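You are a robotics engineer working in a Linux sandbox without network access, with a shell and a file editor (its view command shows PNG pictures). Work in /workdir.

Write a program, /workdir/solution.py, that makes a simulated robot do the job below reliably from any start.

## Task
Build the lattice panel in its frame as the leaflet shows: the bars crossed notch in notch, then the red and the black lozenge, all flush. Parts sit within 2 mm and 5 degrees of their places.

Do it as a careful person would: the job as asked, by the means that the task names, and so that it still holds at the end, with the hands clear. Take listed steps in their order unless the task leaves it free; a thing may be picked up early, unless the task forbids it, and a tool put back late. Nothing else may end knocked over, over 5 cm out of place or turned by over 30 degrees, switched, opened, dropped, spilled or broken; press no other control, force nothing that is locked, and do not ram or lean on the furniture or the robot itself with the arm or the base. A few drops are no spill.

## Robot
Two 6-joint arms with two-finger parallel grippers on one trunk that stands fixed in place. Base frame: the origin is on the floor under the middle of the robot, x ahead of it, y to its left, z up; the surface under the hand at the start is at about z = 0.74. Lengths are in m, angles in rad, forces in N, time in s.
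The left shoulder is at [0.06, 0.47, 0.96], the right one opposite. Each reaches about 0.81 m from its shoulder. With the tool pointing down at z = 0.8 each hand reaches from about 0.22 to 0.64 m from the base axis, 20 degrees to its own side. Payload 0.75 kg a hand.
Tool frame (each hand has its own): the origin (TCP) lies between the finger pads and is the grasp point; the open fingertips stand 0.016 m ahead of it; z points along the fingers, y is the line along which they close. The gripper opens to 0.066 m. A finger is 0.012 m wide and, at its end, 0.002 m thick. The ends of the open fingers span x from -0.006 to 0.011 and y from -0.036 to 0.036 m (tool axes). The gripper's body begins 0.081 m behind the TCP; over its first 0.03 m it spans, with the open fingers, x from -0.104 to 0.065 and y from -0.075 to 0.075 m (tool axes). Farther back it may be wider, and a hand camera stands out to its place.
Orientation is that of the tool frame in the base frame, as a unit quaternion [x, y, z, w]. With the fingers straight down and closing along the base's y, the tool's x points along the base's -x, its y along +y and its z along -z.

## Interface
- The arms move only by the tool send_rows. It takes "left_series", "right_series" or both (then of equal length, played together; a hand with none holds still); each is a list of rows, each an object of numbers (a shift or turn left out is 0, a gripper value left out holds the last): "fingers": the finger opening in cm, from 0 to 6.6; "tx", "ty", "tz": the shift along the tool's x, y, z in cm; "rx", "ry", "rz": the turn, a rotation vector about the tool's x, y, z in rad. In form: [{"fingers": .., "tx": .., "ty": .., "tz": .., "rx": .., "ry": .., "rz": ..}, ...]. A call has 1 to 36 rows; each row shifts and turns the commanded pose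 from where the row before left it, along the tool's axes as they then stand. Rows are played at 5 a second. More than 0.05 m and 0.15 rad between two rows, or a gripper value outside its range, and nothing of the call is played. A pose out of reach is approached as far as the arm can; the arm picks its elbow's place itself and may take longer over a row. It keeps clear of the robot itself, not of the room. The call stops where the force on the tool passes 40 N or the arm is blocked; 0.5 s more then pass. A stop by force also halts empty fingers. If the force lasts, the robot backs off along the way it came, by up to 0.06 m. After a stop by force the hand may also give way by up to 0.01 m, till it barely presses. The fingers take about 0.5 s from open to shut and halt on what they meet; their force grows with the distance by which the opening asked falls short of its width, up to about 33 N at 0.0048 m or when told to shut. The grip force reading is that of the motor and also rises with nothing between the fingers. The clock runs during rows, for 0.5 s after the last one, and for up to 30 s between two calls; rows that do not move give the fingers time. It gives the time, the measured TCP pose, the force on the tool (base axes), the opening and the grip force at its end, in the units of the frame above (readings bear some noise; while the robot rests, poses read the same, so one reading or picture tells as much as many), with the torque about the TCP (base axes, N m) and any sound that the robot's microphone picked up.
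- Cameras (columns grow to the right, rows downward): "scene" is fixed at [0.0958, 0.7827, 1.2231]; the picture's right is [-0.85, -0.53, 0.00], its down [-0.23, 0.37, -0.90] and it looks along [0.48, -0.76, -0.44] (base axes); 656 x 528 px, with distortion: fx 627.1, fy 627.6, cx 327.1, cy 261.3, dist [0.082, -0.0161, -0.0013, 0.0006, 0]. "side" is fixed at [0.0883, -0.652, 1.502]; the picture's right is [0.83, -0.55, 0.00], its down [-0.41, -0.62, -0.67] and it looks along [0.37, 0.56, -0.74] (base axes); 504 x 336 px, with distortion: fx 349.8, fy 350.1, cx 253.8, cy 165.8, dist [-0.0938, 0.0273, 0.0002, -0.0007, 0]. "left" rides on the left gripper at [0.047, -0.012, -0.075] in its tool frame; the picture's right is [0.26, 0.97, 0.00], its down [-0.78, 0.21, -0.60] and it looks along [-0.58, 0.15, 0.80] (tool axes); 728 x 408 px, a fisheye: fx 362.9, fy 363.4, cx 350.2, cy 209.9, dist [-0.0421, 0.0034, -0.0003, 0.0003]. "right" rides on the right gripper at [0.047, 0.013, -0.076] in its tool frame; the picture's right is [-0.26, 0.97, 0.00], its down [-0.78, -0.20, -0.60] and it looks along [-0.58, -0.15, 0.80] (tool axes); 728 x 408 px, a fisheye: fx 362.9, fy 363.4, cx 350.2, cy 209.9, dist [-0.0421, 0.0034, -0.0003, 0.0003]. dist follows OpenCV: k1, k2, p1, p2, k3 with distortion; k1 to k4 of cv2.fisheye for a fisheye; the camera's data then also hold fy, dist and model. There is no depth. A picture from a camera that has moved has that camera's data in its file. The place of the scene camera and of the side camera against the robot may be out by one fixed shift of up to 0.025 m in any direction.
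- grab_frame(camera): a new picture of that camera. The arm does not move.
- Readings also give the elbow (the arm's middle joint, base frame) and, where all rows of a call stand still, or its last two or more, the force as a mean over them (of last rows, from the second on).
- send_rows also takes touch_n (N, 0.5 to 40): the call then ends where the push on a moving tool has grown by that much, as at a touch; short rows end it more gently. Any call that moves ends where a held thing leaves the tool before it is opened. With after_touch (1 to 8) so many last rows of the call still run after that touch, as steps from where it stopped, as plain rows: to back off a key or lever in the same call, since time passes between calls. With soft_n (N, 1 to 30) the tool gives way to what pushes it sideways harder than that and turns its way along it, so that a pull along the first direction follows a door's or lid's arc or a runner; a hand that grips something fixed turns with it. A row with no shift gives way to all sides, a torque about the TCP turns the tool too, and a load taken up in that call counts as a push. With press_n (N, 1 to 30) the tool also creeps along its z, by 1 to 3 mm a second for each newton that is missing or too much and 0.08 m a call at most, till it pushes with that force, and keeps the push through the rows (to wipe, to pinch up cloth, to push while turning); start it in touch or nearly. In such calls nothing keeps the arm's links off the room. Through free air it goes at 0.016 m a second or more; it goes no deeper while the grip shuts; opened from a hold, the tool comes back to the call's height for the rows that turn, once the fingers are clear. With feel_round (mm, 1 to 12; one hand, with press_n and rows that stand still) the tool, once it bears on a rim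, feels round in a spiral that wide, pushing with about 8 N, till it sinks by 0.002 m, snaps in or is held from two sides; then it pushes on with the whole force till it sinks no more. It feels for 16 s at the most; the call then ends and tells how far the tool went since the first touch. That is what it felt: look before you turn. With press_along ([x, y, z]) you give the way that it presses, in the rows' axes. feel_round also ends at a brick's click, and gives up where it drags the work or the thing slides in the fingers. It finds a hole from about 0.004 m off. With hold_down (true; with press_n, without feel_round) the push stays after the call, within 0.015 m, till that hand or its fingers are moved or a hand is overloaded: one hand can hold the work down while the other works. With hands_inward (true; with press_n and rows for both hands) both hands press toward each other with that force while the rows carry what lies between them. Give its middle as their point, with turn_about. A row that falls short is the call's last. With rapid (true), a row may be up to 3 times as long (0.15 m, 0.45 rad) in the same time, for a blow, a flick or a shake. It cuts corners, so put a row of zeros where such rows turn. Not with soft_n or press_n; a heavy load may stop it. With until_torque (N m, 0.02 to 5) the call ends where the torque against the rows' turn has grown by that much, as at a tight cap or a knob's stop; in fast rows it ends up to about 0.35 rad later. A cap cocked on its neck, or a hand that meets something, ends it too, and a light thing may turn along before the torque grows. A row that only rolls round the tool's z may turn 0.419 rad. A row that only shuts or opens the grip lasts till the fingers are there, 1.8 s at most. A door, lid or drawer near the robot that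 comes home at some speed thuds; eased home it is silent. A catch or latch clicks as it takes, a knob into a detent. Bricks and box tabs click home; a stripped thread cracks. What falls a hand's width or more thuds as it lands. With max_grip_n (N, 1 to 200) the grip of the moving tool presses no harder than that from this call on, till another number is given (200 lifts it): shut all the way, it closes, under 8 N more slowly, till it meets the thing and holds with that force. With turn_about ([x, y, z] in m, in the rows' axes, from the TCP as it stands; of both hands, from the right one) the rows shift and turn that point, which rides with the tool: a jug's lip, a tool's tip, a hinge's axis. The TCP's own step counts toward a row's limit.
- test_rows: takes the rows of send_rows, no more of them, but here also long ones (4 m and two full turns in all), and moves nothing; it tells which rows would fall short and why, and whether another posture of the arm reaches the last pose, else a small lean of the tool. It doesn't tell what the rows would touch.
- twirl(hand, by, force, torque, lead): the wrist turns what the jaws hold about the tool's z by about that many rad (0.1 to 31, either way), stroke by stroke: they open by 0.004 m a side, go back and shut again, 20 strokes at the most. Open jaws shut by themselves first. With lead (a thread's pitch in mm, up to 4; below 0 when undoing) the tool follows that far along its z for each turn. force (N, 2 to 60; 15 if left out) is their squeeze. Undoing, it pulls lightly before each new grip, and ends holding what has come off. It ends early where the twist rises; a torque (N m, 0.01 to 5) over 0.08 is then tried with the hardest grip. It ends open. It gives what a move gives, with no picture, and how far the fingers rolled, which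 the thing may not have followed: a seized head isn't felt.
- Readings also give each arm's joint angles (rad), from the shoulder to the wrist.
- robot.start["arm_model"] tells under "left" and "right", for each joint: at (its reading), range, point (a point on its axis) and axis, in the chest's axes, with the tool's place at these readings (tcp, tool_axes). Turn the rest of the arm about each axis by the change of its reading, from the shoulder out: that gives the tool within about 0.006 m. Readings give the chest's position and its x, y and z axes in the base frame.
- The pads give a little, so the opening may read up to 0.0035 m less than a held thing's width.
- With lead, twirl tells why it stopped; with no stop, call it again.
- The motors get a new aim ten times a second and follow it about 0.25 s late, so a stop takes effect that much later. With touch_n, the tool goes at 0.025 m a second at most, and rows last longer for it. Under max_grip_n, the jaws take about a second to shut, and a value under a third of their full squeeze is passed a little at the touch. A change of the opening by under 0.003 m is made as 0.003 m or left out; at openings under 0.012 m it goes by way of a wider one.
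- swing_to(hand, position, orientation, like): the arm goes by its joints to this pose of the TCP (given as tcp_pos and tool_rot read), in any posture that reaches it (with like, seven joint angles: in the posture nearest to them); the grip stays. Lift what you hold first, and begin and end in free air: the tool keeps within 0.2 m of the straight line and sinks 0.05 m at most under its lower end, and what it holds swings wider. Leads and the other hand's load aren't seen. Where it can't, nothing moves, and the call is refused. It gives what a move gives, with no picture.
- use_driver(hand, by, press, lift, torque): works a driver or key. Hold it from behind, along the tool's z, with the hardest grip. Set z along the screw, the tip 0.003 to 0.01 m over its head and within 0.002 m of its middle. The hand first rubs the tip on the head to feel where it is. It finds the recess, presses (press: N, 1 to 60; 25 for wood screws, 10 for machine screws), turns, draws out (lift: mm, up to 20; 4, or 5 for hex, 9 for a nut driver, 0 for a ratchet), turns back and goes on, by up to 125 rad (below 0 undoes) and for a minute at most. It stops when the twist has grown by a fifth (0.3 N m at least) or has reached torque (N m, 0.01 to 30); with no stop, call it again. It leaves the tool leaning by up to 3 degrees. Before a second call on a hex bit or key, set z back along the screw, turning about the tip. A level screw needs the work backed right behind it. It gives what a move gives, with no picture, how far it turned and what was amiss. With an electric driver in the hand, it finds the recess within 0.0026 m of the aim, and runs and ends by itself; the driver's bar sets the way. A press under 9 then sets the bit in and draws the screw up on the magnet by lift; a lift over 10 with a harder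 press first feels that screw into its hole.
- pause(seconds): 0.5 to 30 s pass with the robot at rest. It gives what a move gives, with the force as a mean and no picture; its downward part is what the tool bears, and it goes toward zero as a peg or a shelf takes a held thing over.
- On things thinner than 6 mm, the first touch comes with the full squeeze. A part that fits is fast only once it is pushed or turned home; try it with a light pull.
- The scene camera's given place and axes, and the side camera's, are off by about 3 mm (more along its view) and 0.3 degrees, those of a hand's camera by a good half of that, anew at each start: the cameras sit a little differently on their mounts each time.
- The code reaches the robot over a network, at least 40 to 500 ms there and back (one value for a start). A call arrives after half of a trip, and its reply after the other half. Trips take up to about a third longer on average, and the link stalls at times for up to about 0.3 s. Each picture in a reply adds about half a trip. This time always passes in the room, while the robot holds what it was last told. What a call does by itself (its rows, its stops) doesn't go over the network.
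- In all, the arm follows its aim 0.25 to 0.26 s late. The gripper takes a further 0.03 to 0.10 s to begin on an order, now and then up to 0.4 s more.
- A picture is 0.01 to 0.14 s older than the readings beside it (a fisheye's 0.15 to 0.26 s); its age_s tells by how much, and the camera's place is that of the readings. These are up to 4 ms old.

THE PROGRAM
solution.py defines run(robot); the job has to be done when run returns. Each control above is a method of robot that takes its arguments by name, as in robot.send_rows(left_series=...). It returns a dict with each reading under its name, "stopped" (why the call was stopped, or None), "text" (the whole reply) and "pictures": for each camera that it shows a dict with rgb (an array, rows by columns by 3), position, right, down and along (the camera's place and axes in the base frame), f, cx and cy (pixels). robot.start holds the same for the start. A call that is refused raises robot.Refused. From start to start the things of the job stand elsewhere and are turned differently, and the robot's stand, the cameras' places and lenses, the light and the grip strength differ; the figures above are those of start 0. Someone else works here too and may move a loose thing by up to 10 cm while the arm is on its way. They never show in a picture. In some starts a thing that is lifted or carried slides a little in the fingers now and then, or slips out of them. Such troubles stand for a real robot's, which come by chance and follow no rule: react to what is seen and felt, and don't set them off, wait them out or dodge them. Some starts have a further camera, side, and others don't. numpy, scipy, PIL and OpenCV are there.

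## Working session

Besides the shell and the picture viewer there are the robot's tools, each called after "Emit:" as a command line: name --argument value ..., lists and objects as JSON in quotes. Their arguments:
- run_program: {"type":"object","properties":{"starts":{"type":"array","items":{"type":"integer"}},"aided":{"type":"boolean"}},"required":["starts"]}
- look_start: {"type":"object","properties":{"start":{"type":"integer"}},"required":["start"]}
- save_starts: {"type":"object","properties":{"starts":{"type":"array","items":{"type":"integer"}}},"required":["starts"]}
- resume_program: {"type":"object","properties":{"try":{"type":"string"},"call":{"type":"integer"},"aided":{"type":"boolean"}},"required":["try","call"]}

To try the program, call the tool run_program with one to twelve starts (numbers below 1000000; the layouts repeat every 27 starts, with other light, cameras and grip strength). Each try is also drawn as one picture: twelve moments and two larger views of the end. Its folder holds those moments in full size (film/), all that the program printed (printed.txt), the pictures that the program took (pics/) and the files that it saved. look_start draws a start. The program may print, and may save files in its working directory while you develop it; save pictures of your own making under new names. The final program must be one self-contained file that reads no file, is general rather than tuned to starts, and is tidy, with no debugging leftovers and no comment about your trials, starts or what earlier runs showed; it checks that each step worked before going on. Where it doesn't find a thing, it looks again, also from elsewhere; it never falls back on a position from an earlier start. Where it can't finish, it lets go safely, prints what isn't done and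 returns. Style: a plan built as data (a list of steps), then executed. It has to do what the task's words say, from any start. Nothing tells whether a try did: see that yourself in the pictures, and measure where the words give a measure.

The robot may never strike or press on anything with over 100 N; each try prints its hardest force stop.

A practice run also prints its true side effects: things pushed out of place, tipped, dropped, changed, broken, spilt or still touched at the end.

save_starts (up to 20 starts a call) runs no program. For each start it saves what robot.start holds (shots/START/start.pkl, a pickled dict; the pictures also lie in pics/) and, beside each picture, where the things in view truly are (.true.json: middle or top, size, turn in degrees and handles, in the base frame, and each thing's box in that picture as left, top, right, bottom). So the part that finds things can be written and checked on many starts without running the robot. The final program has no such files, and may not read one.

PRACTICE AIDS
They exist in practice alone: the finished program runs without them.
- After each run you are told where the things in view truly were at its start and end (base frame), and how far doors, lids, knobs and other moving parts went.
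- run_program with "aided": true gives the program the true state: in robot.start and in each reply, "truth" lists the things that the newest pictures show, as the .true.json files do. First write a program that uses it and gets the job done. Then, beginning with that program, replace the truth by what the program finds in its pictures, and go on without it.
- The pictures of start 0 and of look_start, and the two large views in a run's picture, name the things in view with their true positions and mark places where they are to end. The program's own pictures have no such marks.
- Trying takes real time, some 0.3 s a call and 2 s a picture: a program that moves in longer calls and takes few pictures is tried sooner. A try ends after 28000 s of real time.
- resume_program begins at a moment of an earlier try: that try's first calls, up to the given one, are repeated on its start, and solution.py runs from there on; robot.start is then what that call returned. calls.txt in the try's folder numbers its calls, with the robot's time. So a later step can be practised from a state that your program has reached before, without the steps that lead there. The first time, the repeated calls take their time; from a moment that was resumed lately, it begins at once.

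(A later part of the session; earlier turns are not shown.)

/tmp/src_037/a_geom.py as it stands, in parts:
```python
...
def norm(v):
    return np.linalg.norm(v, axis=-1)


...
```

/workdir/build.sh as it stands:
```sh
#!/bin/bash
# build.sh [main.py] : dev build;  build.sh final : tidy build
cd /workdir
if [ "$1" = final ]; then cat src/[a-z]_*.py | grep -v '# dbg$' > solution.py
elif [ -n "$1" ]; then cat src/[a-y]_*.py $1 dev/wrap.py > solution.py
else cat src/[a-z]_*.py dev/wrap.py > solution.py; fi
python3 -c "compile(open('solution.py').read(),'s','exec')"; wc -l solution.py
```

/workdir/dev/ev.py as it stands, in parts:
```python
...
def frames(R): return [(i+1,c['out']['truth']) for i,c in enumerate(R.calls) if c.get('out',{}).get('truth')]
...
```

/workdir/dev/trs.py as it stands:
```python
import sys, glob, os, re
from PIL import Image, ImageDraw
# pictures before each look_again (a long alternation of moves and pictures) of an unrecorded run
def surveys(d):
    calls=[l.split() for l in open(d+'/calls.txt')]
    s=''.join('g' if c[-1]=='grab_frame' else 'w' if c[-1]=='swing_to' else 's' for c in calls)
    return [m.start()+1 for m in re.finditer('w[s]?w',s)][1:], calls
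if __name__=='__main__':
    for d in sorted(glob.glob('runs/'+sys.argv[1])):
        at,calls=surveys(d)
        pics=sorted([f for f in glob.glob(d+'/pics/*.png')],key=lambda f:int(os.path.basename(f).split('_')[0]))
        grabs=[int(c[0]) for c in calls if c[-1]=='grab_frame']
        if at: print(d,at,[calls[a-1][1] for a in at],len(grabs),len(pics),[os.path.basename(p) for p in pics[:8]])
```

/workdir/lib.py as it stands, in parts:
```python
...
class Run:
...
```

```bash
cd /workdir && cat > dev/fm.py <<'E'
from lib import *
from ev import frames
for d in sys.argv[1:]:
    R=Run(d);prev=None
    print(d)
    for i,T in frames(R):
        f=[t for t in T if t['name']=='lattice frame']
        if not f: continue
        c=np.array(f[0]['centre'][:2])
        if prev is None or norm(c-prev)>.012: print('  call',i,c,f[0]['yaw']);prev=c
    for n in R.notes:
        if n['tag'] in('drag',): print('  ',n.get('call'),n['tag'],n['hand'],np.round(n['shift'],3),np.round(n['frame'][:2,3],3))
        if n['tag'] in('trouble',): print('  ',n.get('call'),n['text'])
E
./r dev/fm.py 046_start421 046_start475 046_start412; sed -n 365,440p src/g_skills.py; grep -n "def can_shift" -A25 src/f_routes.py; grep -n "def best_shift" -A25 src/f_routes.py; grep -n "def sight_frame" -A32 src/g_skills.py
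```

```text
046_start421
  call 76 [0.39 0.02] -83.0
  call 488 [0.46 0.02] -81.0
   58 drag left [-0.1   0.01  0.  ] [0.49 0.  ]
   482 drag right [ 0.09 -0.01  0.  ] [0.39 0.02]
046_start475
  call 76 [0.39 0.01] -83.0
  call 506 [ 0.47 -0.  ] -83.0
   58 drag left [-0.1   0.01  0.  ] [0.49 0.  ]
   499 drag left [ 0.09 -0.02  0.  ] [0.39 0.02]
046_start412
  call 1 [0.49 0.01] -90.0
  call 46 [0.43 0.01] -90.0
   43 drag right [-0.05  0.    0.  ] [0.49 0.  ]
   48 the hand missed the frame's rail
    check_hold(giver)
    sight_held(giver, giver.look())
    held = giver.held.moved(giver.tool)
    part = Part(held.kind, held.place @ upright, roll_after_handover(giver, held.roll))
    grip = grip_pose((29 if part.kind == "bar" else 14) * MM, 0, -10 * DEG)
    bench.travel(taker, part.place @ grip @ pose((10 * MM, 0, -50 * MM)), 30 * MM, alone=False)
    found, score = search([taker.look()], part.shape, part.pose, spread(part.place, 1.5, 1.5))
    note("offered", shape=part.kind, pose=found, support=score, step=gap(found, part.pose))  # dbg
    if score > FAINT:
        part.pose = found
    taker.glide(part.place @ grip @ pose(-14 * MM * Z), 14 * MM)
    taker.glide(part.place @ grip, 5 * MM)
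    note("reach", miss=gap(inverse(part.place) @ taker.tool, grip))  # dbg
    close_on(taker, part)
    let_go(giver, 16 * MM)
    giver.glide(giver.tool @ pose(-50 * MM * Z), 12 * MM)
    check_hold(taker)
    sight_held(taker, taker.look())
    return taker


def push_clear(bench, part):
    """Pushes a flat part with the shut fingers to where it can be gripped."""
    arm, tool, _ = best_push(bench, part)
    bench.travel(arm, viewing_pose(part, inverse(part.place) @ tool), OPEN)
    sight_loose(bench, arm.look(), part)
    arm, tool, shift = best_push(bench, part)
    note("slide", shift=shift/MM, place=part.place)  # dbg
    bench.travel(arm, bench.cleared(arm, tool), 0)
    arm.glide(tool, 6 * MM, free=False)
    arm.glide(pose(shift) @ raised(tool, arm.tool[2, 3] - tool[2, 3] + 0.8 * MM), 5 * MM, free=False)
    arm.glide(raised(pose(-3 * MM * unit(shift)) @ arm.tool, 25 * MM), 6 * MM)
    bench.loose.remove(part)
    part.place = pose(shift - unit(shift) * RUN_UP) @ part.place
    if not trace(bench, part):
        raise Trouble(f"a {NAMES[part.kind]} is not where it was pushed")


def drag_frame(bench, shift):
    """Shifts the frame over the table by one of its rails."""
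    cost, arm, grip = rail_grip(bench, shift)
    if not np.isfinite(cost):
        raise Trouble("no rail of the frame can be gripped")
    note("drag", hand=arm.hand, shift=shift, grip=grip, frame=bench.frame)  # dbg
    bench.travel(arm, raised(bench.frame @ grip, 60 * MM), OPEN)
    target = sight_frame(bench, arm.look()) @ grip
    arm.glide(raised(target, 18 * MM), 20 * MM, RAIL_OPENING)
    arm.glide(target, 6 * MM)
    arm.set_fingers(0)
    if not 14 * MM < arm.opening < 23 * MM:
        raise Trouble("the hand missed the frame's rail")
    start = arm.tool
    goal = pose(shift) @ start
    arm.glide(goal, 8 * MM, free=False)
    lag = gap(goal, arm.tool)[:3].clip(-8 * MM, 8 * MM) * (1, 1, 0)
    arm.follow([pose(lag * 0.5) @ goal, pose(lag * 0.8) @ goal])
    arm.glide(arm.tool)
    moved = arm.tool @ inverse(start) @ bench.frame
    bench.frame = level(*moved[:2, 3], PANEL, yaw_of(moved))
    note("dragged", lag=lag, miss=gap(arm.tool, goal))  # dbg
    arm.set_fingers(RAIL_OPENING)
    arm.glide(raised(arm.tool, 18 * MM), 8 * MM)
    bench.travel(arm, bench.cleared(arm, hand_pose(bench.frame[:3, 3] + (-0.1, 0.03 * SIDE[arm.hand], 0.16))), OPEN)
    sight_frame(bench, arm.look())
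288:def can_shift(bench, shift):
289-    """Whether the frame stays on the table and clear of the fixtures on this shift."""
290-    rim = carry(bench.frame, FRAME_RIM)
291-    room = lambda points: np.minimum(distance_to(bench.fixtures, points), distance_to(bench.leaflet, points)).min()
292-    path = rim + np.linspace(0, 1, 2 + int(norm(shift) / 0.02))[1:, None, None] * shift
293-    return distance_to(bench.table, rim + shift).max() < 35 * MM and room(path) > min(10 * MM, room(rim) - 2 * MM)
294-
295-
296-def rail_grip(bench, shift):
297-    """The cost, the arm and its grip on a rail for shifting the frame. A pull in line with its middle is best."""
298-    tools = bench.frame @ RAIL_GRIPS
299-    arm_of_force = tools[:, :3, 3] + tools[:, :3, :3] @ TIP - bench.frame[:3, 3]
300-    cost = (np.cross(arm_of_force, unit(shift))[:, 2] / 0.045) ** 2 + (arm_of_force @ shift < 0) + (1 + tools[:, 2, 2]) * 5
301-    beside = finger_points(RAIL_OPENING)
302-    blocks = np.concatenate([blocks_of(bench.panel()[1:] + bench.others()), bench.fixtures])
303-    cost += crowding(blocks, carry(tools, beside)) + crowding(bench.fixtures, carry(pose(shift) @ tools, beside))
304-    totals = [(cost + hand_costs(bench, arm, tools) + hand_costs(bench, arm, pose(shift) @ tools), arm) for arm in bench.arms.values()]
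305-    total, arm = min(totals, key=lambda option: option[0].min())
306-    return total.min(), arm, RAIL_GRIPS[total.argmin()]
307-
308-
309-def best_shift(bench, slots):
310-    """The shift of the frame, maybe none, that best brings these slots within reach; the first one has to be."""
311-    shifts = [np.array([x, y, 0]) * MM for x in range(-200, 31, 10) for y in range(-120, 121, 10) if np.hypot(x, y) > 15]
312-    shifts = np.array([np.zeros(3)] + [shift for shift in shifts if can_shift(bench, shift)])
313-    frames = np.array([pose(shift) @ bench.frame for shift in shifts])
309:def best_shift(bench, slots):
310-    """The shift of the frame, maybe none, that best brings these slots within reach; the first one has to be."""
311-    shifts = [np.array([x, y, 0]) * MM for x in range(-200, 31, 10) for y in range(-120, 121, 10) if np.hypot(x, y) > 15]
312-    shifts = np.array([np.zeros(3)] + [shift for shift in shifts if can_shift(bench, shift)])
313-    frames = np.array([pose(shift) @ bench.frame for shift in shifts])
314-    totals = np.where(norm(shifts) > 0, 10 + 50 * norm(shifts), 0)
315-    for slot in slots:
316-        poses, base = grips(slot)
317-        local, cost = seat_crowding(slot, poses)
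318-        usable = np.isfinite(cost + base)
319-        tools = frames[:, None] @ local[usable]
320-        costs = [2 * (hand_costs(bench, arm, tools) + (cost + base)[usable]).min(1)
321-                 + RELAY_COST * (hand == ("right" if slot.kind == "bar" else "left")) * (2 if slot.kind == "bar" else 0.4)
322-                 for hand, arm in bench.arms.items()]
323-        totals += np.minimum(np.min(costs, 0), 1000 if slot is slots[0] else 25)
324-    best, least = shifts[0], totals[0]
325-    for k in np.argsort(totals):
326-        if totals[k] < least:
327-            total = totals[k] + sum(RELAY_COST * (4 if p.kind == "bar" or p.flat else 1) for p in in_the_way(bench, shifts[k]))
328-            total += rail_grip(bench, shifts[k])[0] if total < least else 0
329-            if total < least:
330-                best, least = shifts[k], total
331-    note("shift", shift=best, cost=least, unshifted=totals[0])  # dbg
332-    return best
15:def sight_frame(bench, view, held=None):
16-    """Updates the frame's place from a view; gives its pose as that view's arm has to take it."""
17-    known, slack = bench.frame, camera_spread(view, bench.frame, 0.7, 0.15)
18-    shape = frame_with(tuple(slot for slot in bench.filled if slot.kind == "bar"))
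19-    in_hand = [(held.shape, held.pose)] if held else []
20-    best, found = 0, known
21-    for doubt, radii in ((planar(known, 2, 0.7), (10, 5, 3, 2)), (planar(known, 10, 4), (28, 16, 8, 3, 2))):
22-        rough = fit(view, SHAPES["frame"], known, doubt + slack, bench.panel()[1:] + in_hand, radii).pose
23-        for shift in ((1.5, 1.5), (8, 1), (1, 8)):      # the rails alone may leave one direction open
24-            if best < PLAIN:
25-                place, score = search([view], shape, rough, planar(rough, shift, 0.3) + slack, in_hand)
26-                best, found = max((best, found), (score, place), key=lambda option: option[0])
27-    note("frame", shape="frame", pose=found, support=best, step=gap(found, known))  # dbg
28-    if best < FAIR:
29-        raise Trouble("the frame is not where it was")
30-    found = fit(view, shape, found, planar(found, 0.5, 0.15) + slack / 4, in_hand, (3, 2)).pose
31-    bench.frame = level(*found[:2, 3], PANEL, yaw_of(found))
32-    return found
33-
34-
35-def squared(place):
36-    """A held part's place in the tool's axes, as the two pads line it up."""
37-    axis = place[:3, 1] * np.sign(place[1, 1])
38-    out = pose(TIP) @ pose(rotation=turn(unit(np.cross(axis, Y)) * np.arccos(min(1.0, axis[1])))) @ pose(-TIP) @ place
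39-    out[1, 3] = 0
40-    return out
41-
42-
43-def sight_held(arm, view, moves=SLIPS):
44-    """Measures how the part sits in the fingers, where it may have slid or swung. Tells whether it could."""
45-    held = arm.held
46-    guess, pinch = view.tool @ squared(held.place), carry(view.tool, TIP)
47-
```

```bash
cd /workdir && ./build.sh final && python3 dev/lint.py; cp solution.py dev/final_047.py; rm -rf /tmp/src_047; cp -r src /tmp/src_047; md5sum solution.py; grep -n -i "dbg\|truth\|open(\|pickle\|note(" solution.py | head
```

```text
2116 solution.py
unused ['run']
twice []
long lines [] False
c181b242cf888745d104825ccf95fa2a  solution.py
```

Emit:
run_program --starts '[1047,1048,1049,1050,1051,1052,1053,1054,1055,1056,1057,1058]'

```text
start 1047: the program ran to its end; ended at 918 s after 496 calls; force stops 0; side effects: none; picture: runs/047_start1047/film.png
truly, at the start (base frame, m): lattice frame middle [0.503, -0.001, 0.752], turned -97.0 degrees; notched lattice bar middle [0.515, 0.402, 0.756], turned 16.0 degrees; notched lattice bar middle [0.525, 0.369, 0.756], turned 16.0 degrees; notched lattice bar middle [0.534, 0.337, 0.756], turned 16.0 degrees; notched lattice bar middle [0.544, 0.304, 0.756], turned 16.0 degrees; notched lattice bar middle [0.553, 0.271, 0.756], turned 16.0 degrees; notched lattice bar middle [0.563, 0.239, 0.756], turned 16.0 degrees; red lacquered slat middle [0.407, -0.182, 0.749], turned 178.0 degrees; red lacquered slat middle [0.667, -0.43, 0.749], turned 142.0 degrees; red lacquered slat middle [0.545, -0.485, 0.749], turned 23.0 degrees; red lacquered slat middle [0.618, -0.363, 0.749], turned 151.0 degrees; black lacquered slat middle [0.49, -0.171, 0.743], turned -171.0 degrees; black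 lacquered slat middle [0.653, -0.247, 0.749], turned 75.0 degrees; black lacquered slat middle [0.327, -0.315, 0.749], turned -113.0 degrees; black lacquered slat middle [0.32, -0.389, 0.749], turned -160.0 degrees; black lacquered slat middle [0.322, -0.146, 0.749], turned -103.0 degrees
truly, at the end (base frame, m): 
The panel is built.

start 1048: the program ran to its end; ended at 1114 s after 574 calls; force stops 0; side effects: none; picture: runs/047_start1048/film.png
truly, at the start (base frame, m): lattice frame middle [0.468, 0.164, 0.752], turned -90.0 degrees; notched lattice bar middle [0.562, 0.527, 0.756], turned -3.0 degrees; notched lattice bar middle [0.56, 0.493, 0.756], turned -3.0 degrees; notched lattice bar middle [0.558, 0.459, 0.756], turned -3.0 degrees; notched lattice bar middle [0.556, 0.425, 0.756], turned -3.0 degrees; notched lattice bar middle [0.554, 0.391, 0.756], turned -3.0 degrees; notched lattice bar middle [0.552, 0.357, 0.756], turned -3.0 degrees; red lacquered slat middle [0.62, -0.069, 0.749], turned -115.0 degrees; red lacquered slat middle [0.37, -0.329, 0.749], turned 20.0 degrees; red lacquered slat middle [0.294, 0.043, 0.749], turned 65.0 degrees; red lacquered slat middle [0.316, -0.14, 0.749], turned -16.0 degrees; black lacquered slat middle [0.421, 0.0, 0.749], turned 169.0 degrees; black lacquered slat middle [0.318, -0.287, 0.749], turned 2.0 degrees; black lacquered slat middle [0.629, -0.322, 0.749], turned 56.0 degrees; black lacquered slat middle [0.443, -0.274, 0.743], turned 179.0 degrees; black lacquered slat middle [0.639, -0.183, 0.749], turned 111.0 degrees
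truly, at the end (base frame, m): lattice frame middle [0.458, 0.182, 0.752], turned -90.0 degrees; notched lattice bar middle [0.458, 0.24, 0.754], turned 0.0 degrees; notched lattice bar middle [0.458, 0.182, 0.754], turned 0.0 degrees; notched lattice bar middle [0.458, 0.124, 0.754], turned 0.0 degrees; notched lattice bar middle [0.516, 0.182, 0.754], turned -90.0 degrees; notched lattice bar middle [0.458, 0.182, 0.754], turned -90.0 degrees; notched lattice bar middle [0.4, 0.182, 0.754], turned -90.0 degrees; red lacquered slat middle [0.429, 0.211, 0.753], turned 45.0 degrees; red lacquered slat middle [0.429, 0.153, 0.753], turned -45.0 degrees; red lacquered slat middle [0.487, 0.211, 0.753], turned -45.0 degrees; red lacquered slat middle [0.487, 0.153, 0.753], turned 45.0 degrees; black lacquered slat middle [0.545, 0.21, 0.753], turned 135.0 degrees; black lacquered slat middle [0.487, 0.269, 0.753], turned -45.0 degrees; black lacquered slat middle [0.371, 0.153, 0.753], turned -45.0 degrees; black lacquered slat middle [0.371, 0.211, 0.753], turned -135.0 degrees; black lacquered slat middle [0.429, 0.269, 0.753], turned 45.0 degrees
The panel is built.

start 1049: the program ran to its end; ended at 938 s after 458 calls; force stops 0; side effects: none; picture: runs/047_start1049/film.png
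truly, at the start (base frame, m): lattice frame middle [0.494, -0.064, 0.752], turned 92.0 degrees; notched lattice bar middle [0.478, 0.299, 0.756], turned -10.0 degrees; notched lattice bar middle [0.472, 0.266, 0.756], turned -10.0 degrees; notched lattice bar middle [0.467, 0.232, 0.756], turned -10.0 degrees; notched lattice bar middle [0.461, 0.199, 0.756], turned -10.0 degrees; notched lattice bar middle [0.455, 0.165, 0.756], turned -10.0 degrees; notched lattice bar middle [0.528, 0.451, 0.75], turned -9.0 degrees; red lacquered slat middle [0.408, -0.299, 0.755], turned 0.0 degrees; red lacquered slat middle [0.408, -0.401, 0.755], turned 0.0 degrees; red lacquered slat middle [0.568, -0.23, 0.749], turned 172.0 degrees; red lacquered slat middle [0.682, -0.501, 0.749], turned -149.0 degrees; black lacquered slat middle [0.633, -0.447, 0.749], turned -168.0 degrees; black lacquered slat middle [0.3, -0.33, 0.749], turned -53.0 degrees; black lacquered slat middle [0.351, -0.529, 0.749], turned -179.0 degrees; black lacquered slat middle [0.522, -0.501, 0.749], turned -23.0 degrees; black lacquered slat middle [0.705, -0.395, 0.749], turned 15.0 degrees
truly, at the end (base frame, m): 
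The panel is built.

start 1050: the program ran to its end; ended at 870 s after 477 calls; force stops 0; side effects: none; picture: runs/047_start1050/film.png
truly, at the start (base frame, m): lattice frame middle [0.538, -0.03, 0.752], turned -90.0 degrees; notched lattice bar middle [0.562, 0.337, 0.756], turned 9.0 degrees; notched lattice bar middle [0.568, 0.303, 0.756], turned 9.0 degrees; notched lattice bar middle [0.574, 0.27, 0.756], turned 9.0 degrees; notched lattice bar middle [0.579, 0.236, 0.756], turned 9.0 degrees; notched lattice bar middle [0.585, 0.203, 0.756], turned 9.0 degrees; notched lattice bar middle [0.59, 0.169, 0.756], turned 9.0 degrees; red lacquered slat middle [0.358, -0.14, 0.749], turned 24.0 degrees; red lacquered slat middle [0.669, -0.254, 0.749], turned 12.0 degrees; red lacquered slat middle [0.606, -0.516, 0.749], turned 115.0 degrees; red lacquered slat middle [0.661, -0.302, 0.749], turned -4.0 degrees; black lacquered slat middle [0.458, -0.265, 0.755], turned 0.0 degrees; black lacquered slat middle [0.537, -0.23, 0.749], turned -177.0 degrees; black lacquered slat middle [0.375, -0.362, 0.749], turned 47.0 degrees; black lacquered slat middle [0.421, -0.551, 0.749], turned 36.0 degrees; black lacquered slat middle [0.657, -0.396, 0.749], turned 141.0 degrees
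truly, at the end (base frame, m): 
The panel is built.

start 1051: the program ran to its end; ended at 979 s after 507 calls; force stops 0; side effects: none; picture: runs/047_start1051/film.png
truly, at the start (base frame, m): lattice frame middle [0.483, 0.106, 0.752], turned -92.0 degrees; notched lattice bar middle [0.538, 0.491, 0.756], turned -28.0 degrees; notched lattice bar middle [0.522, 0.46, 0.756], turned -28.0 degrees; notched lattice bar middle [0.506, 0.43, 0.756], turned -28.0 degrees; notched lattice bar middle [0.491, 0.4, 0.756], turned -28.0 degrees; notched lattice bar middle [0.475, 0.37, 0.756], turned -28.0 degrees; notched lattice bar middle [0.459, 0.34, 0.756], turned -28.0 degrees; red lacquered slat middle [0.627, -0.085, 0.749], turned -168.0 degrees; red lacquered slat middle [0.408, -0.251, 0.755], turned 0.0 degrees; red lacquered slat middle [0.393, -0.404, 0.749], turned -173.0 degrees; red lacquered slat middle [0.512, -0.285, 0.755], turned 0.0 degrees; black lacquered slat middle [0.408, -0.115, 0.755], turned 0.0 degrees; black lacquered slat middle [0.393, -0.073, 0.749], turned -158.0 degrees; black lacquered slat middle [0.29, 0.038, 0.749], turned -77.0 degrees; black lacquered slat middle [0.597, -0.347, 0.749], turned -99.0 degrees; black lacquered slat middle [0.3, -0.161, 0.749], turned -35.0 degrees
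truly, at the end (base frame, m): 
The panel is built.

start 1052: the program ran to its end; ended at 951 s after 519 calls; force stops 0; side effects: none; picture: runs/047_start1052/film.png
truly, at the start (base frame, m): lattice frame middle [0.545, -0.043, 0.752], turned -88.0 degrees; notched lattice bar middle [0.614, 0.335, 0.756], turned -1.0 degrees; notched lattice bar middle [0.614, 0.301, 0.756], turned -1.0 degrees; notched lattice bar middle [0.613, 0.267, 0.756], turned -1.0 degrees; notched lattice bar middle [0.649, 0.439, 0.75], turned 3.0 degrees; notched lattice bar middle [0.612, 0.199, 0.756], turned -1.0 degrees; notched lattice bar middle [0.611, 0.165, 0.756], turned -1.0 degrees; red lacquered slat middle [0.518, -0.553, 0.749], turned -18.0 degrees; red lacquered slat middle [0.422, -0.225, 0.749], turned 27.0 degrees; red lacquered slat middle [0.733, -0.285, 0.749], turned 69.0 degrees; red lacquered slat middle [0.41, -0.436, 0.749], turned -50.0 degrees; black lacquered slat middle [0.508, -0.265, 0.755], turned 0.0 degrees; black lacquered slat middle [0.51, -0.502, 0.749], turned -24.0 degrees; black lacquered slat middle [0.388, -0.334, 0.749], turned -103.0 degrees; black lacquered slat middle [0.508, -0.435, 0.755], turned 0.0 degrees; black lacquered slat middle [0.781, -0.397, 0.749], turned 40.0 degrees
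truly, at the end (base frame, m): 
The panel is built.

start 1053: the program ran to its end; ended at 809 s after 461 calls; force stops 0; side effects: none; picture: runs/047_start1053/film.png
truly, at the start (base frame, m): lattice frame middle [0.483, 0.0, 0.752], turned -88.0 degrees; notched lattice bar middle [0.458, 0.359, 0.756], turned -4.0 degrees; notched lattice bar middle [0.456, 0.325, 0.756], turned -4.0 degrees; notched lattice bar middle [0.454, 0.291, 0.756], turned -4.0 degrees; notched lattice bar middle [0.451, 0.257, 0.756], turned -4.0 degrees; notched lattice bar middle [0.564, 0.426, 0.75], turned 179.0 degrees; notched lattice bar middle [0.447, 0.189, 0.756], turned -4.0 degrees; red lacquered slat middle [0.361, -0.27, 0.749], turned -69.0 degrees; red lacquered slat middle [0.673, -0.252, 0.749], turned -112.0 degrees; red lacquered slat middle [0.562, -0.283, 0.755], turned 0.0 degrees; red lacquered slat middle [0.562, -0.385, 0.755], turned 0.0 degrees; black lacquered slat middle [0.368, -0.424, 0.749], turned -74.0 degrees; black lacquered slat middle [0.458, -0.283, 0.755], turned 0.0 degrees; black lacquered slat middle [0.376, -0.194, 0.749], turned 34.0 degrees; black lacquered slat middle [0.443, -0.435, 0.749], turned 145.0 degrees; black lacquered slat middle [0.624, -0.162, 0.749], turned -180.0 degrees
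truly, at the end (base frame, m): 
The panel is built.

start 1054: the program ran to its end; ended at 1025 s after 505 calls; force stops 0; side effects: none; picture: runs/047_start1054/film.png
truly, at the start (base frame, m): lattice frame middle [0.601, 0.101, 0.752], turned -82.0 degrees; notched lattice bar middle [0.547, 0.488, 0.756], turned -3.0 degrees; notched lattice bar middle [0.545, 0.454, 0.756], turned -3.0 degrees; notched lattice bar middle [0.544, 0.42, 0.756], turned -3.0 degrees; notched lattice bar middle [0.542, 0.386, 0.756], turned -3.0 degrees; notched lattice bar middle [0.541, 0.352, 0.756], turned -3.0 degrees; notched lattice bar middle [0.539, 0.318, 0.756], turned -3.0 degrees; red lacquered slat middle [0.396, 0.161, 0.749], turned -109.0 degrees; red lacquered slat middle [0.508, -0.251, 0.755], turned 0.0 degrees; red lacquered slat middle [0.644, -0.403, 0.749], turned -46.0 degrees; red lacquered slat middle [0.612, -0.285, 0.755], turned 0.0 degrees; black lacquered slat middle [0.697, -0.146, 0.749], turned 63.0 degrees; black lacquered slat middle [0.493, -0.362, 0.749], turned 124.0 degrees; black lacquered slat middle [0.418, -0.185, 0.749], turned 7.0 degrees; black lacquered slat middle [0.418, -0.275, 0.749], turned -103.0 degrees; black lacquered slat middle [0.401, -0.067, 0.749], turned 85.0 degrees
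truly, at the end (base frame, m): lattice frame middle [0.572, 0.083, 0.752], turned -82.0 degrees; notched lattice bar middle [0.58, 0.025, 0.754], turned 8.0 degrees; notched lattice bar middle [0.563, 0.14, 0.754], turned 8.0 degrees; notched lattice bar middle [0.572, 0.082, 0.754], turned 8.0 degrees; notched lattice bar middle [0.629, 0.091, 0.754], turned -82.0 degrees; notched lattice bar middle [0.572, 0.083, 0.754], turned -82.0 degrees; notched lattice bar middle [0.514, 0.075, 0.754], turned -82.0 degrees; red lacquered slat middle [0.596, 0.115, 0.753], turned 143.0 degrees; red lacquered slat middle [0.539, 0.107, 0.753], turned 53.0 degrees; red lacquered slat middle [0.547, 0.05, 0.753], turned 143.0 degrees; red lacquered slat middle [0.604, 0.058, 0.753], turned 53.0 degrees; black lacquered slat middle [0.482, 0.099, 0.753], turned 53.0 degrees; black lacquered slat middle [0.49, 0.042, 0.753], turned 143.0 degrees; black lacquered slat middle [0.588, 0.173, 0.753], turned 143.0 degrees; black lacquered slat middle [0.555, -0.007, 0.753], turned 142.0 degrees; black lacquered slat middle [0.654, 0.123, 0.753], turned 144.0 degrees
The panel is built.

start 1055: the program ran to its end; ended at 919 s after 477 calls; force stops 0; side effects: none; picture: runs/047_start1055/film.png
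truly, at the start (base frame, m): lattice frame middle [0.526, -0.038, 0.752], turned -87.0 degrees; notched lattice bar middle [0.46, 0.315, 0.756], turned 0.0 degrees; notched lattice bar middle [0.46, 0.281, 0.756], turned 0.0 degrees; notched lattice bar middle [0.46, 0.247, 0.756], turned 0.0 degrees; notched lattice bar middle [0.534, 0.437, 0.75], turned -39.0 degrees; notched lattice bar middle [0.46, 0.179, 0.756], turned 0.0 degrees; notched lattice bar middle [0.46, 0.145, 0.756], turned 0.0 degrees; red lacquered slat middle [0.313, -0.513, 0.749], turned -23.0 degrees; red lacquered slat middle [0.585, -0.203, 0.749], turned -3.0 degrees; red lacquered slat middle [0.512, -0.333, 0.755], turned 0.0 degrees; red lacquered slat middle [0.337, -0.185, 0.749], turned -154.0 degrees; black lacquered slat middle [0.408, -0.265, 0.755], turned 0.0 degrees; black lacquered slat middle [0.294, -0.417, 0.749], turned 132.0 degrees; black lacquered slat middle [0.425, -0.534, 0.749], turned 117.0 degrees; black lacquered slat middle [0.689, -0.351, 0.749], turned 144.0 degrees; black lacquered slat middle [0.626, -0.281, 0.749], turned -144.0 degrees
truly, at the end (base frame, m): lattice frame middle [0.509, -0.042, 0.752], turned -90.0 degrees; notched lattice bar middle [0.51, -0.1, 0.754], turned 0.0 degrees; notched lattice bar middle [0.509, 0.016, 0.754], turned 0.0 degrees; notched lattice bar middle [0.509, -0.042, 0.754], turned 0.0 degrees; notched lattice bar middle [0.509, -0.042, 0.754], turned -89.0 degrees; notched lattice bar middle [0.452, -0.042, 0.754], turned -90.0 degrees; notched lattice bar middle [0.567, -0.041, 0.754], turned -90.0 degrees; red lacquered slat middle [0.481, -0.071, 0.753], turned -44.0 degrees; red lacquered slat middle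 [0.538, -0.071, 0.753], turned 45.0 degrees; red lacquered slat middle [0.48, -0.013, 0.753], turned 45.0 degrees; red lacquered slat middle [0.538, -0.013, 0.753], turned 135.0 degrees; black lacquered slat middle [0.48, 0.045, 0.753], turned 45.0 degrees; black lacquered slat middle [0.422, -0.014, 0.753], turned -134.0 degrees; black lacquered slat middle [0.423, -0.071, 0.753], turned 136.0 degrees; black lacquered slat middle [0.537, 0.046, 0.753], turned -45.0 degrees; black lacquered slat middle [0.596, -0.071, 0.753], turned -134.0 degrees
The panel is built.

start 1056: the program ran to its end; ended at 844 s after 467 calls; force stops 0; side effects: none; picture: runs/047_start1056/film.png
truly, at the start (base frame, m): lattice frame middle [0.491, 0.094, 0.752], turned -89.0 degrees; notched lattice bar middle [0.434, 0.455, 0.756], turned 2.0 degrees; notched lattice bar middle [0.435, 0.421, 0.756], turned 2.0 degrees; notched lattice bar middle [0.436, 0.387, 0.756], turned 2.0 degrees; notched lattice bar middle [0.437, 0.353, 0.756], turned 2.0 degrees; notched lattice bar middle [0.438, 0.319, 0.756], turned 2.0 degrees; notched lattice bar middle [0.439, 0.285, 0.756], turned 2.0 degrees; red lacquered slat middle [0.3, -0.276, 0.749], turned 84.0 degrees; red lacquered slat middle [0.637, -0.317, 0.749], turned 178.0 degrees; red lacquered slat middle [0.512, -0.183, 0.755], turned 0.0 degrees; red lacquered slat middle [0.707, -0.211, 0.749], turned -48.0 degrees; black lacquered slat middle [0.523, -0.384, 0.749], turned -45.0 degrees; black lacquered slat middle [0.308, -0.157, 0.749], turned -71.0 degrees; black lacquered slat middle [0.573, -0.064, 0.749], turned 172.0 degrees; black lacquered slat middle [0.408, -0.285, 0.755], turned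 0.0 degrees; black lacquered slat middle [0.512, -0.115, 0.755], turned 0.0 degrees
truly, at the end (base frame, m): 
The panel is built.

start 1057: the program ran to its end; ended at 978 s after 457 calls; force stops 0; side effects: none; picture: runs/047_start1057/film.png
truly, at the start (base frame, m): lattice frame middle [0.475, -0.01, 0.752], turned -90.0 degrees; notched lattice bar middle [0.414, 0.379, 0.756], turned 4.0 degrees; notched lattice bar middle [0.416, 0.345, 0.756], turned 4.0 degrees; notched lattice bar middle [0.418, 0.311, 0.756], turned 4.0 degrees; notched lattice bar middle [0.47, 0.465, 0.75], turned -16.0 degrees; notched lattice bar middle [0.423, 0.243, 0.756], turned 4.0 degrees; notched lattice bar middle [0.425, 0.209, 0.756], turned 4.0 degrees; red lacquered slat middle [0.369, -0.179, 0.749], turned -13.0 degrees; red lacquered slat middle [0.408, -0.351, 0.755], turned 0.0 degrees; red lacquered slat middle [0.623, -0.197, 0.749], turned 162.0 degrees; red lacquered slat middle [0.602, -0.299, 0.749], turned -136.0 degrees; black lacquered slat middle [0.414, -0.474, 0.749], turned -51.0 degrees; black lacquered slat middle [0.408, -0.283, 0.755], turned 0.0 degrees; black lacquered slat middle [0.408, -0.317, 0.755], turned 0.0 degrees; black lacquered slat middle [0.642, -0.464, 0.749], turned 43.0 degrees; black lacquered slat middle [0.657, -0.277, 0.749], turned 79.0 degrees
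truly, at the end (base frame, m): 
The panel is built.

start 1058: the program ran to its end; ended at 1006 s after 556 calls; force stops 0; side effects: none; picture: runs/047_start1058/film.png
truly, at the start (base frame, m): lattice frame middle [0.489, 0.153, 0.752], turned -94.0 degrees; notched lattice bar middle [0.46, 0.534, 0.756], turned 21.0 degrees; notched lattice bar middle [0.473, 0.502, 0.756], turned 21.0 degrees; notched lattice bar middle [0.485, 0.471, 0.756], turned 21.0 degrees; notched lattice bar middle [0.497, 0.439, 0.756], turned 21.0 degrees; notched lattice bar middle [0.509, 0.407, 0.756], turned 21.0 degrees; notched lattice bar middle [0.521, 0.375, 0.756], turned 21.0 degrees; red lacquered slat middle [0.573, -0.2, 0.749], turned 91.0 degrees; red lacquered slat middle [0.319, -0.217, 0.749], turned 31.0 degrees; red lacquered slat middle [0.338, -0.301, 0.749], turned 133.0 degrees; red lacquered slat middle [0.515, -0.339, 0.749], turned -169.0 degrees; black lacquered slat middle [0.408, -0.065, 0.755], turned 0.0 degrees; black lacquered slat middle [0.6, -0.053, 0.749], turned 140.0 degrees; black lacquered slat middle [0.311, -0.041, 0.749], turned -90.0 degrees; black lacquered slat middle [0.441, -0.373, 0.749], turned 125.0 degrees; black lacquered slat middle [0.474, -0.012, 0.749], turned -178.0 degrees
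truly, at the end (base frame, m): lattice frame middle [0.481, 0.148, 0.752], turned -96.0 degrees; notched lattice bar middle [0.475, 0.091, 0.754], turned -6.0 degrees; notched lattice bar middle [0.481, 0.149, 0.754], turned -6.0 degrees; notched lattice bar middle [0.487, 0.206, 0.754], turned -6.0 degrees; notched lattice bar middle [0.539, 0.143, 0.754], turned -96.0 degrees; notched lattice bar middle [0.481, 0.148, 0.754], turned -96.0 degrees; notched lattice bar middle [0.423, 0.154, 0.754], turned -96.0 degrees; red lacquered slat middle [0.455, 0.18, 0.753], turned 40.0 degrees; red lacquered slat middle [0.449, 0.123, 0.753], turned -51.0 degrees; red lacquered slat middle [0.507, 0.116, 0.753], turned -141.0 degrees; red lacquered slat middle [0.513, 0.174, 0.753], turned 129.0 degrees; black lacquered slat middle [0.461, 0.237, 0.753], turned 39.0 degrees; black lacquered slat middle [0.397, 0.186, 0.753], turned -141.0 degrees; black lacquered slat middle [0.57, 0.169, 0.753], turned -51.0 degrees; black lacquered slat middle [0.392, 0.128, 0.753], turned 129.0 degrees; black lacquered slat middle [0.518, 0.232, 0.753], turned 129.0 degrees
The panel is built.
```

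```bash
cd /workdir && python3 dev/endsheet.py '047*' 0 4 v/e1.png && python3 dev/endsheet.py '047*' 4 8 v/e2.png && python3 dev/endsheet.py '047*' 8 12 v/e3.png; python3 dev/trs.py '047*'; cat dev/endsheet.py; for d in runs/047*; do echo $d $(cat $d/printed.txt); done
```

```text
import sys, glob, os
from PIL import Image, ImageDraw
runs=sorted(glob.glob('runs/'+sys.argv[1]))
a,b=int(sys.argv[2]),int(sys.argv[3])
runs=runs[a:b]
W,H=728,408
sheet=Image.new('RGB',(2*W,len(runs)*H))
for r,d in enumerate(runs):
    pics=sorted([f for f in glob.glob(d+'/pics/*.png') if f.endswith(('left.png','right.png'))],key=lambda f:int(os.path.basename(f).split('_')[0]))
    im=Image.open(pics[-1]).convert('RGB'); ImageDraw.Draw(im).text((5,5),d[5:]+' '+os.path.basename(pics[-1]),fill=(255,255,0))
    sheet.paste(im,(0,r*H))
    film=Image.open(d+'/film.png').convert('RGB').crop((70,600,570,1000))
    import numpy as np
    sheet.paste(film.crop((100,130,500,354)).resize((W,H),Image.LANCZOS),(W,r*H))
os.makedirs('v',exist_ok=True); sheet.save(sys.argv[4])
runs/047_start1047 The panel is built.
runs/047_start1048 The panel is built.
runs/047_start1049 The panel is built.
runs/047_start1050 The panel is built.
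runs/047_start1051 The panel is built.
runs/047_start1052 The panel is built.
runs/047_start1053 The panel is built.
runs/047_start1054 The panel is built.
runs/047_start1055 The panel is built.
runs/047_start1056 The panel is built.
runs/047_start1057 The panel is built.
runs/047_start1058 The panel is built.
```

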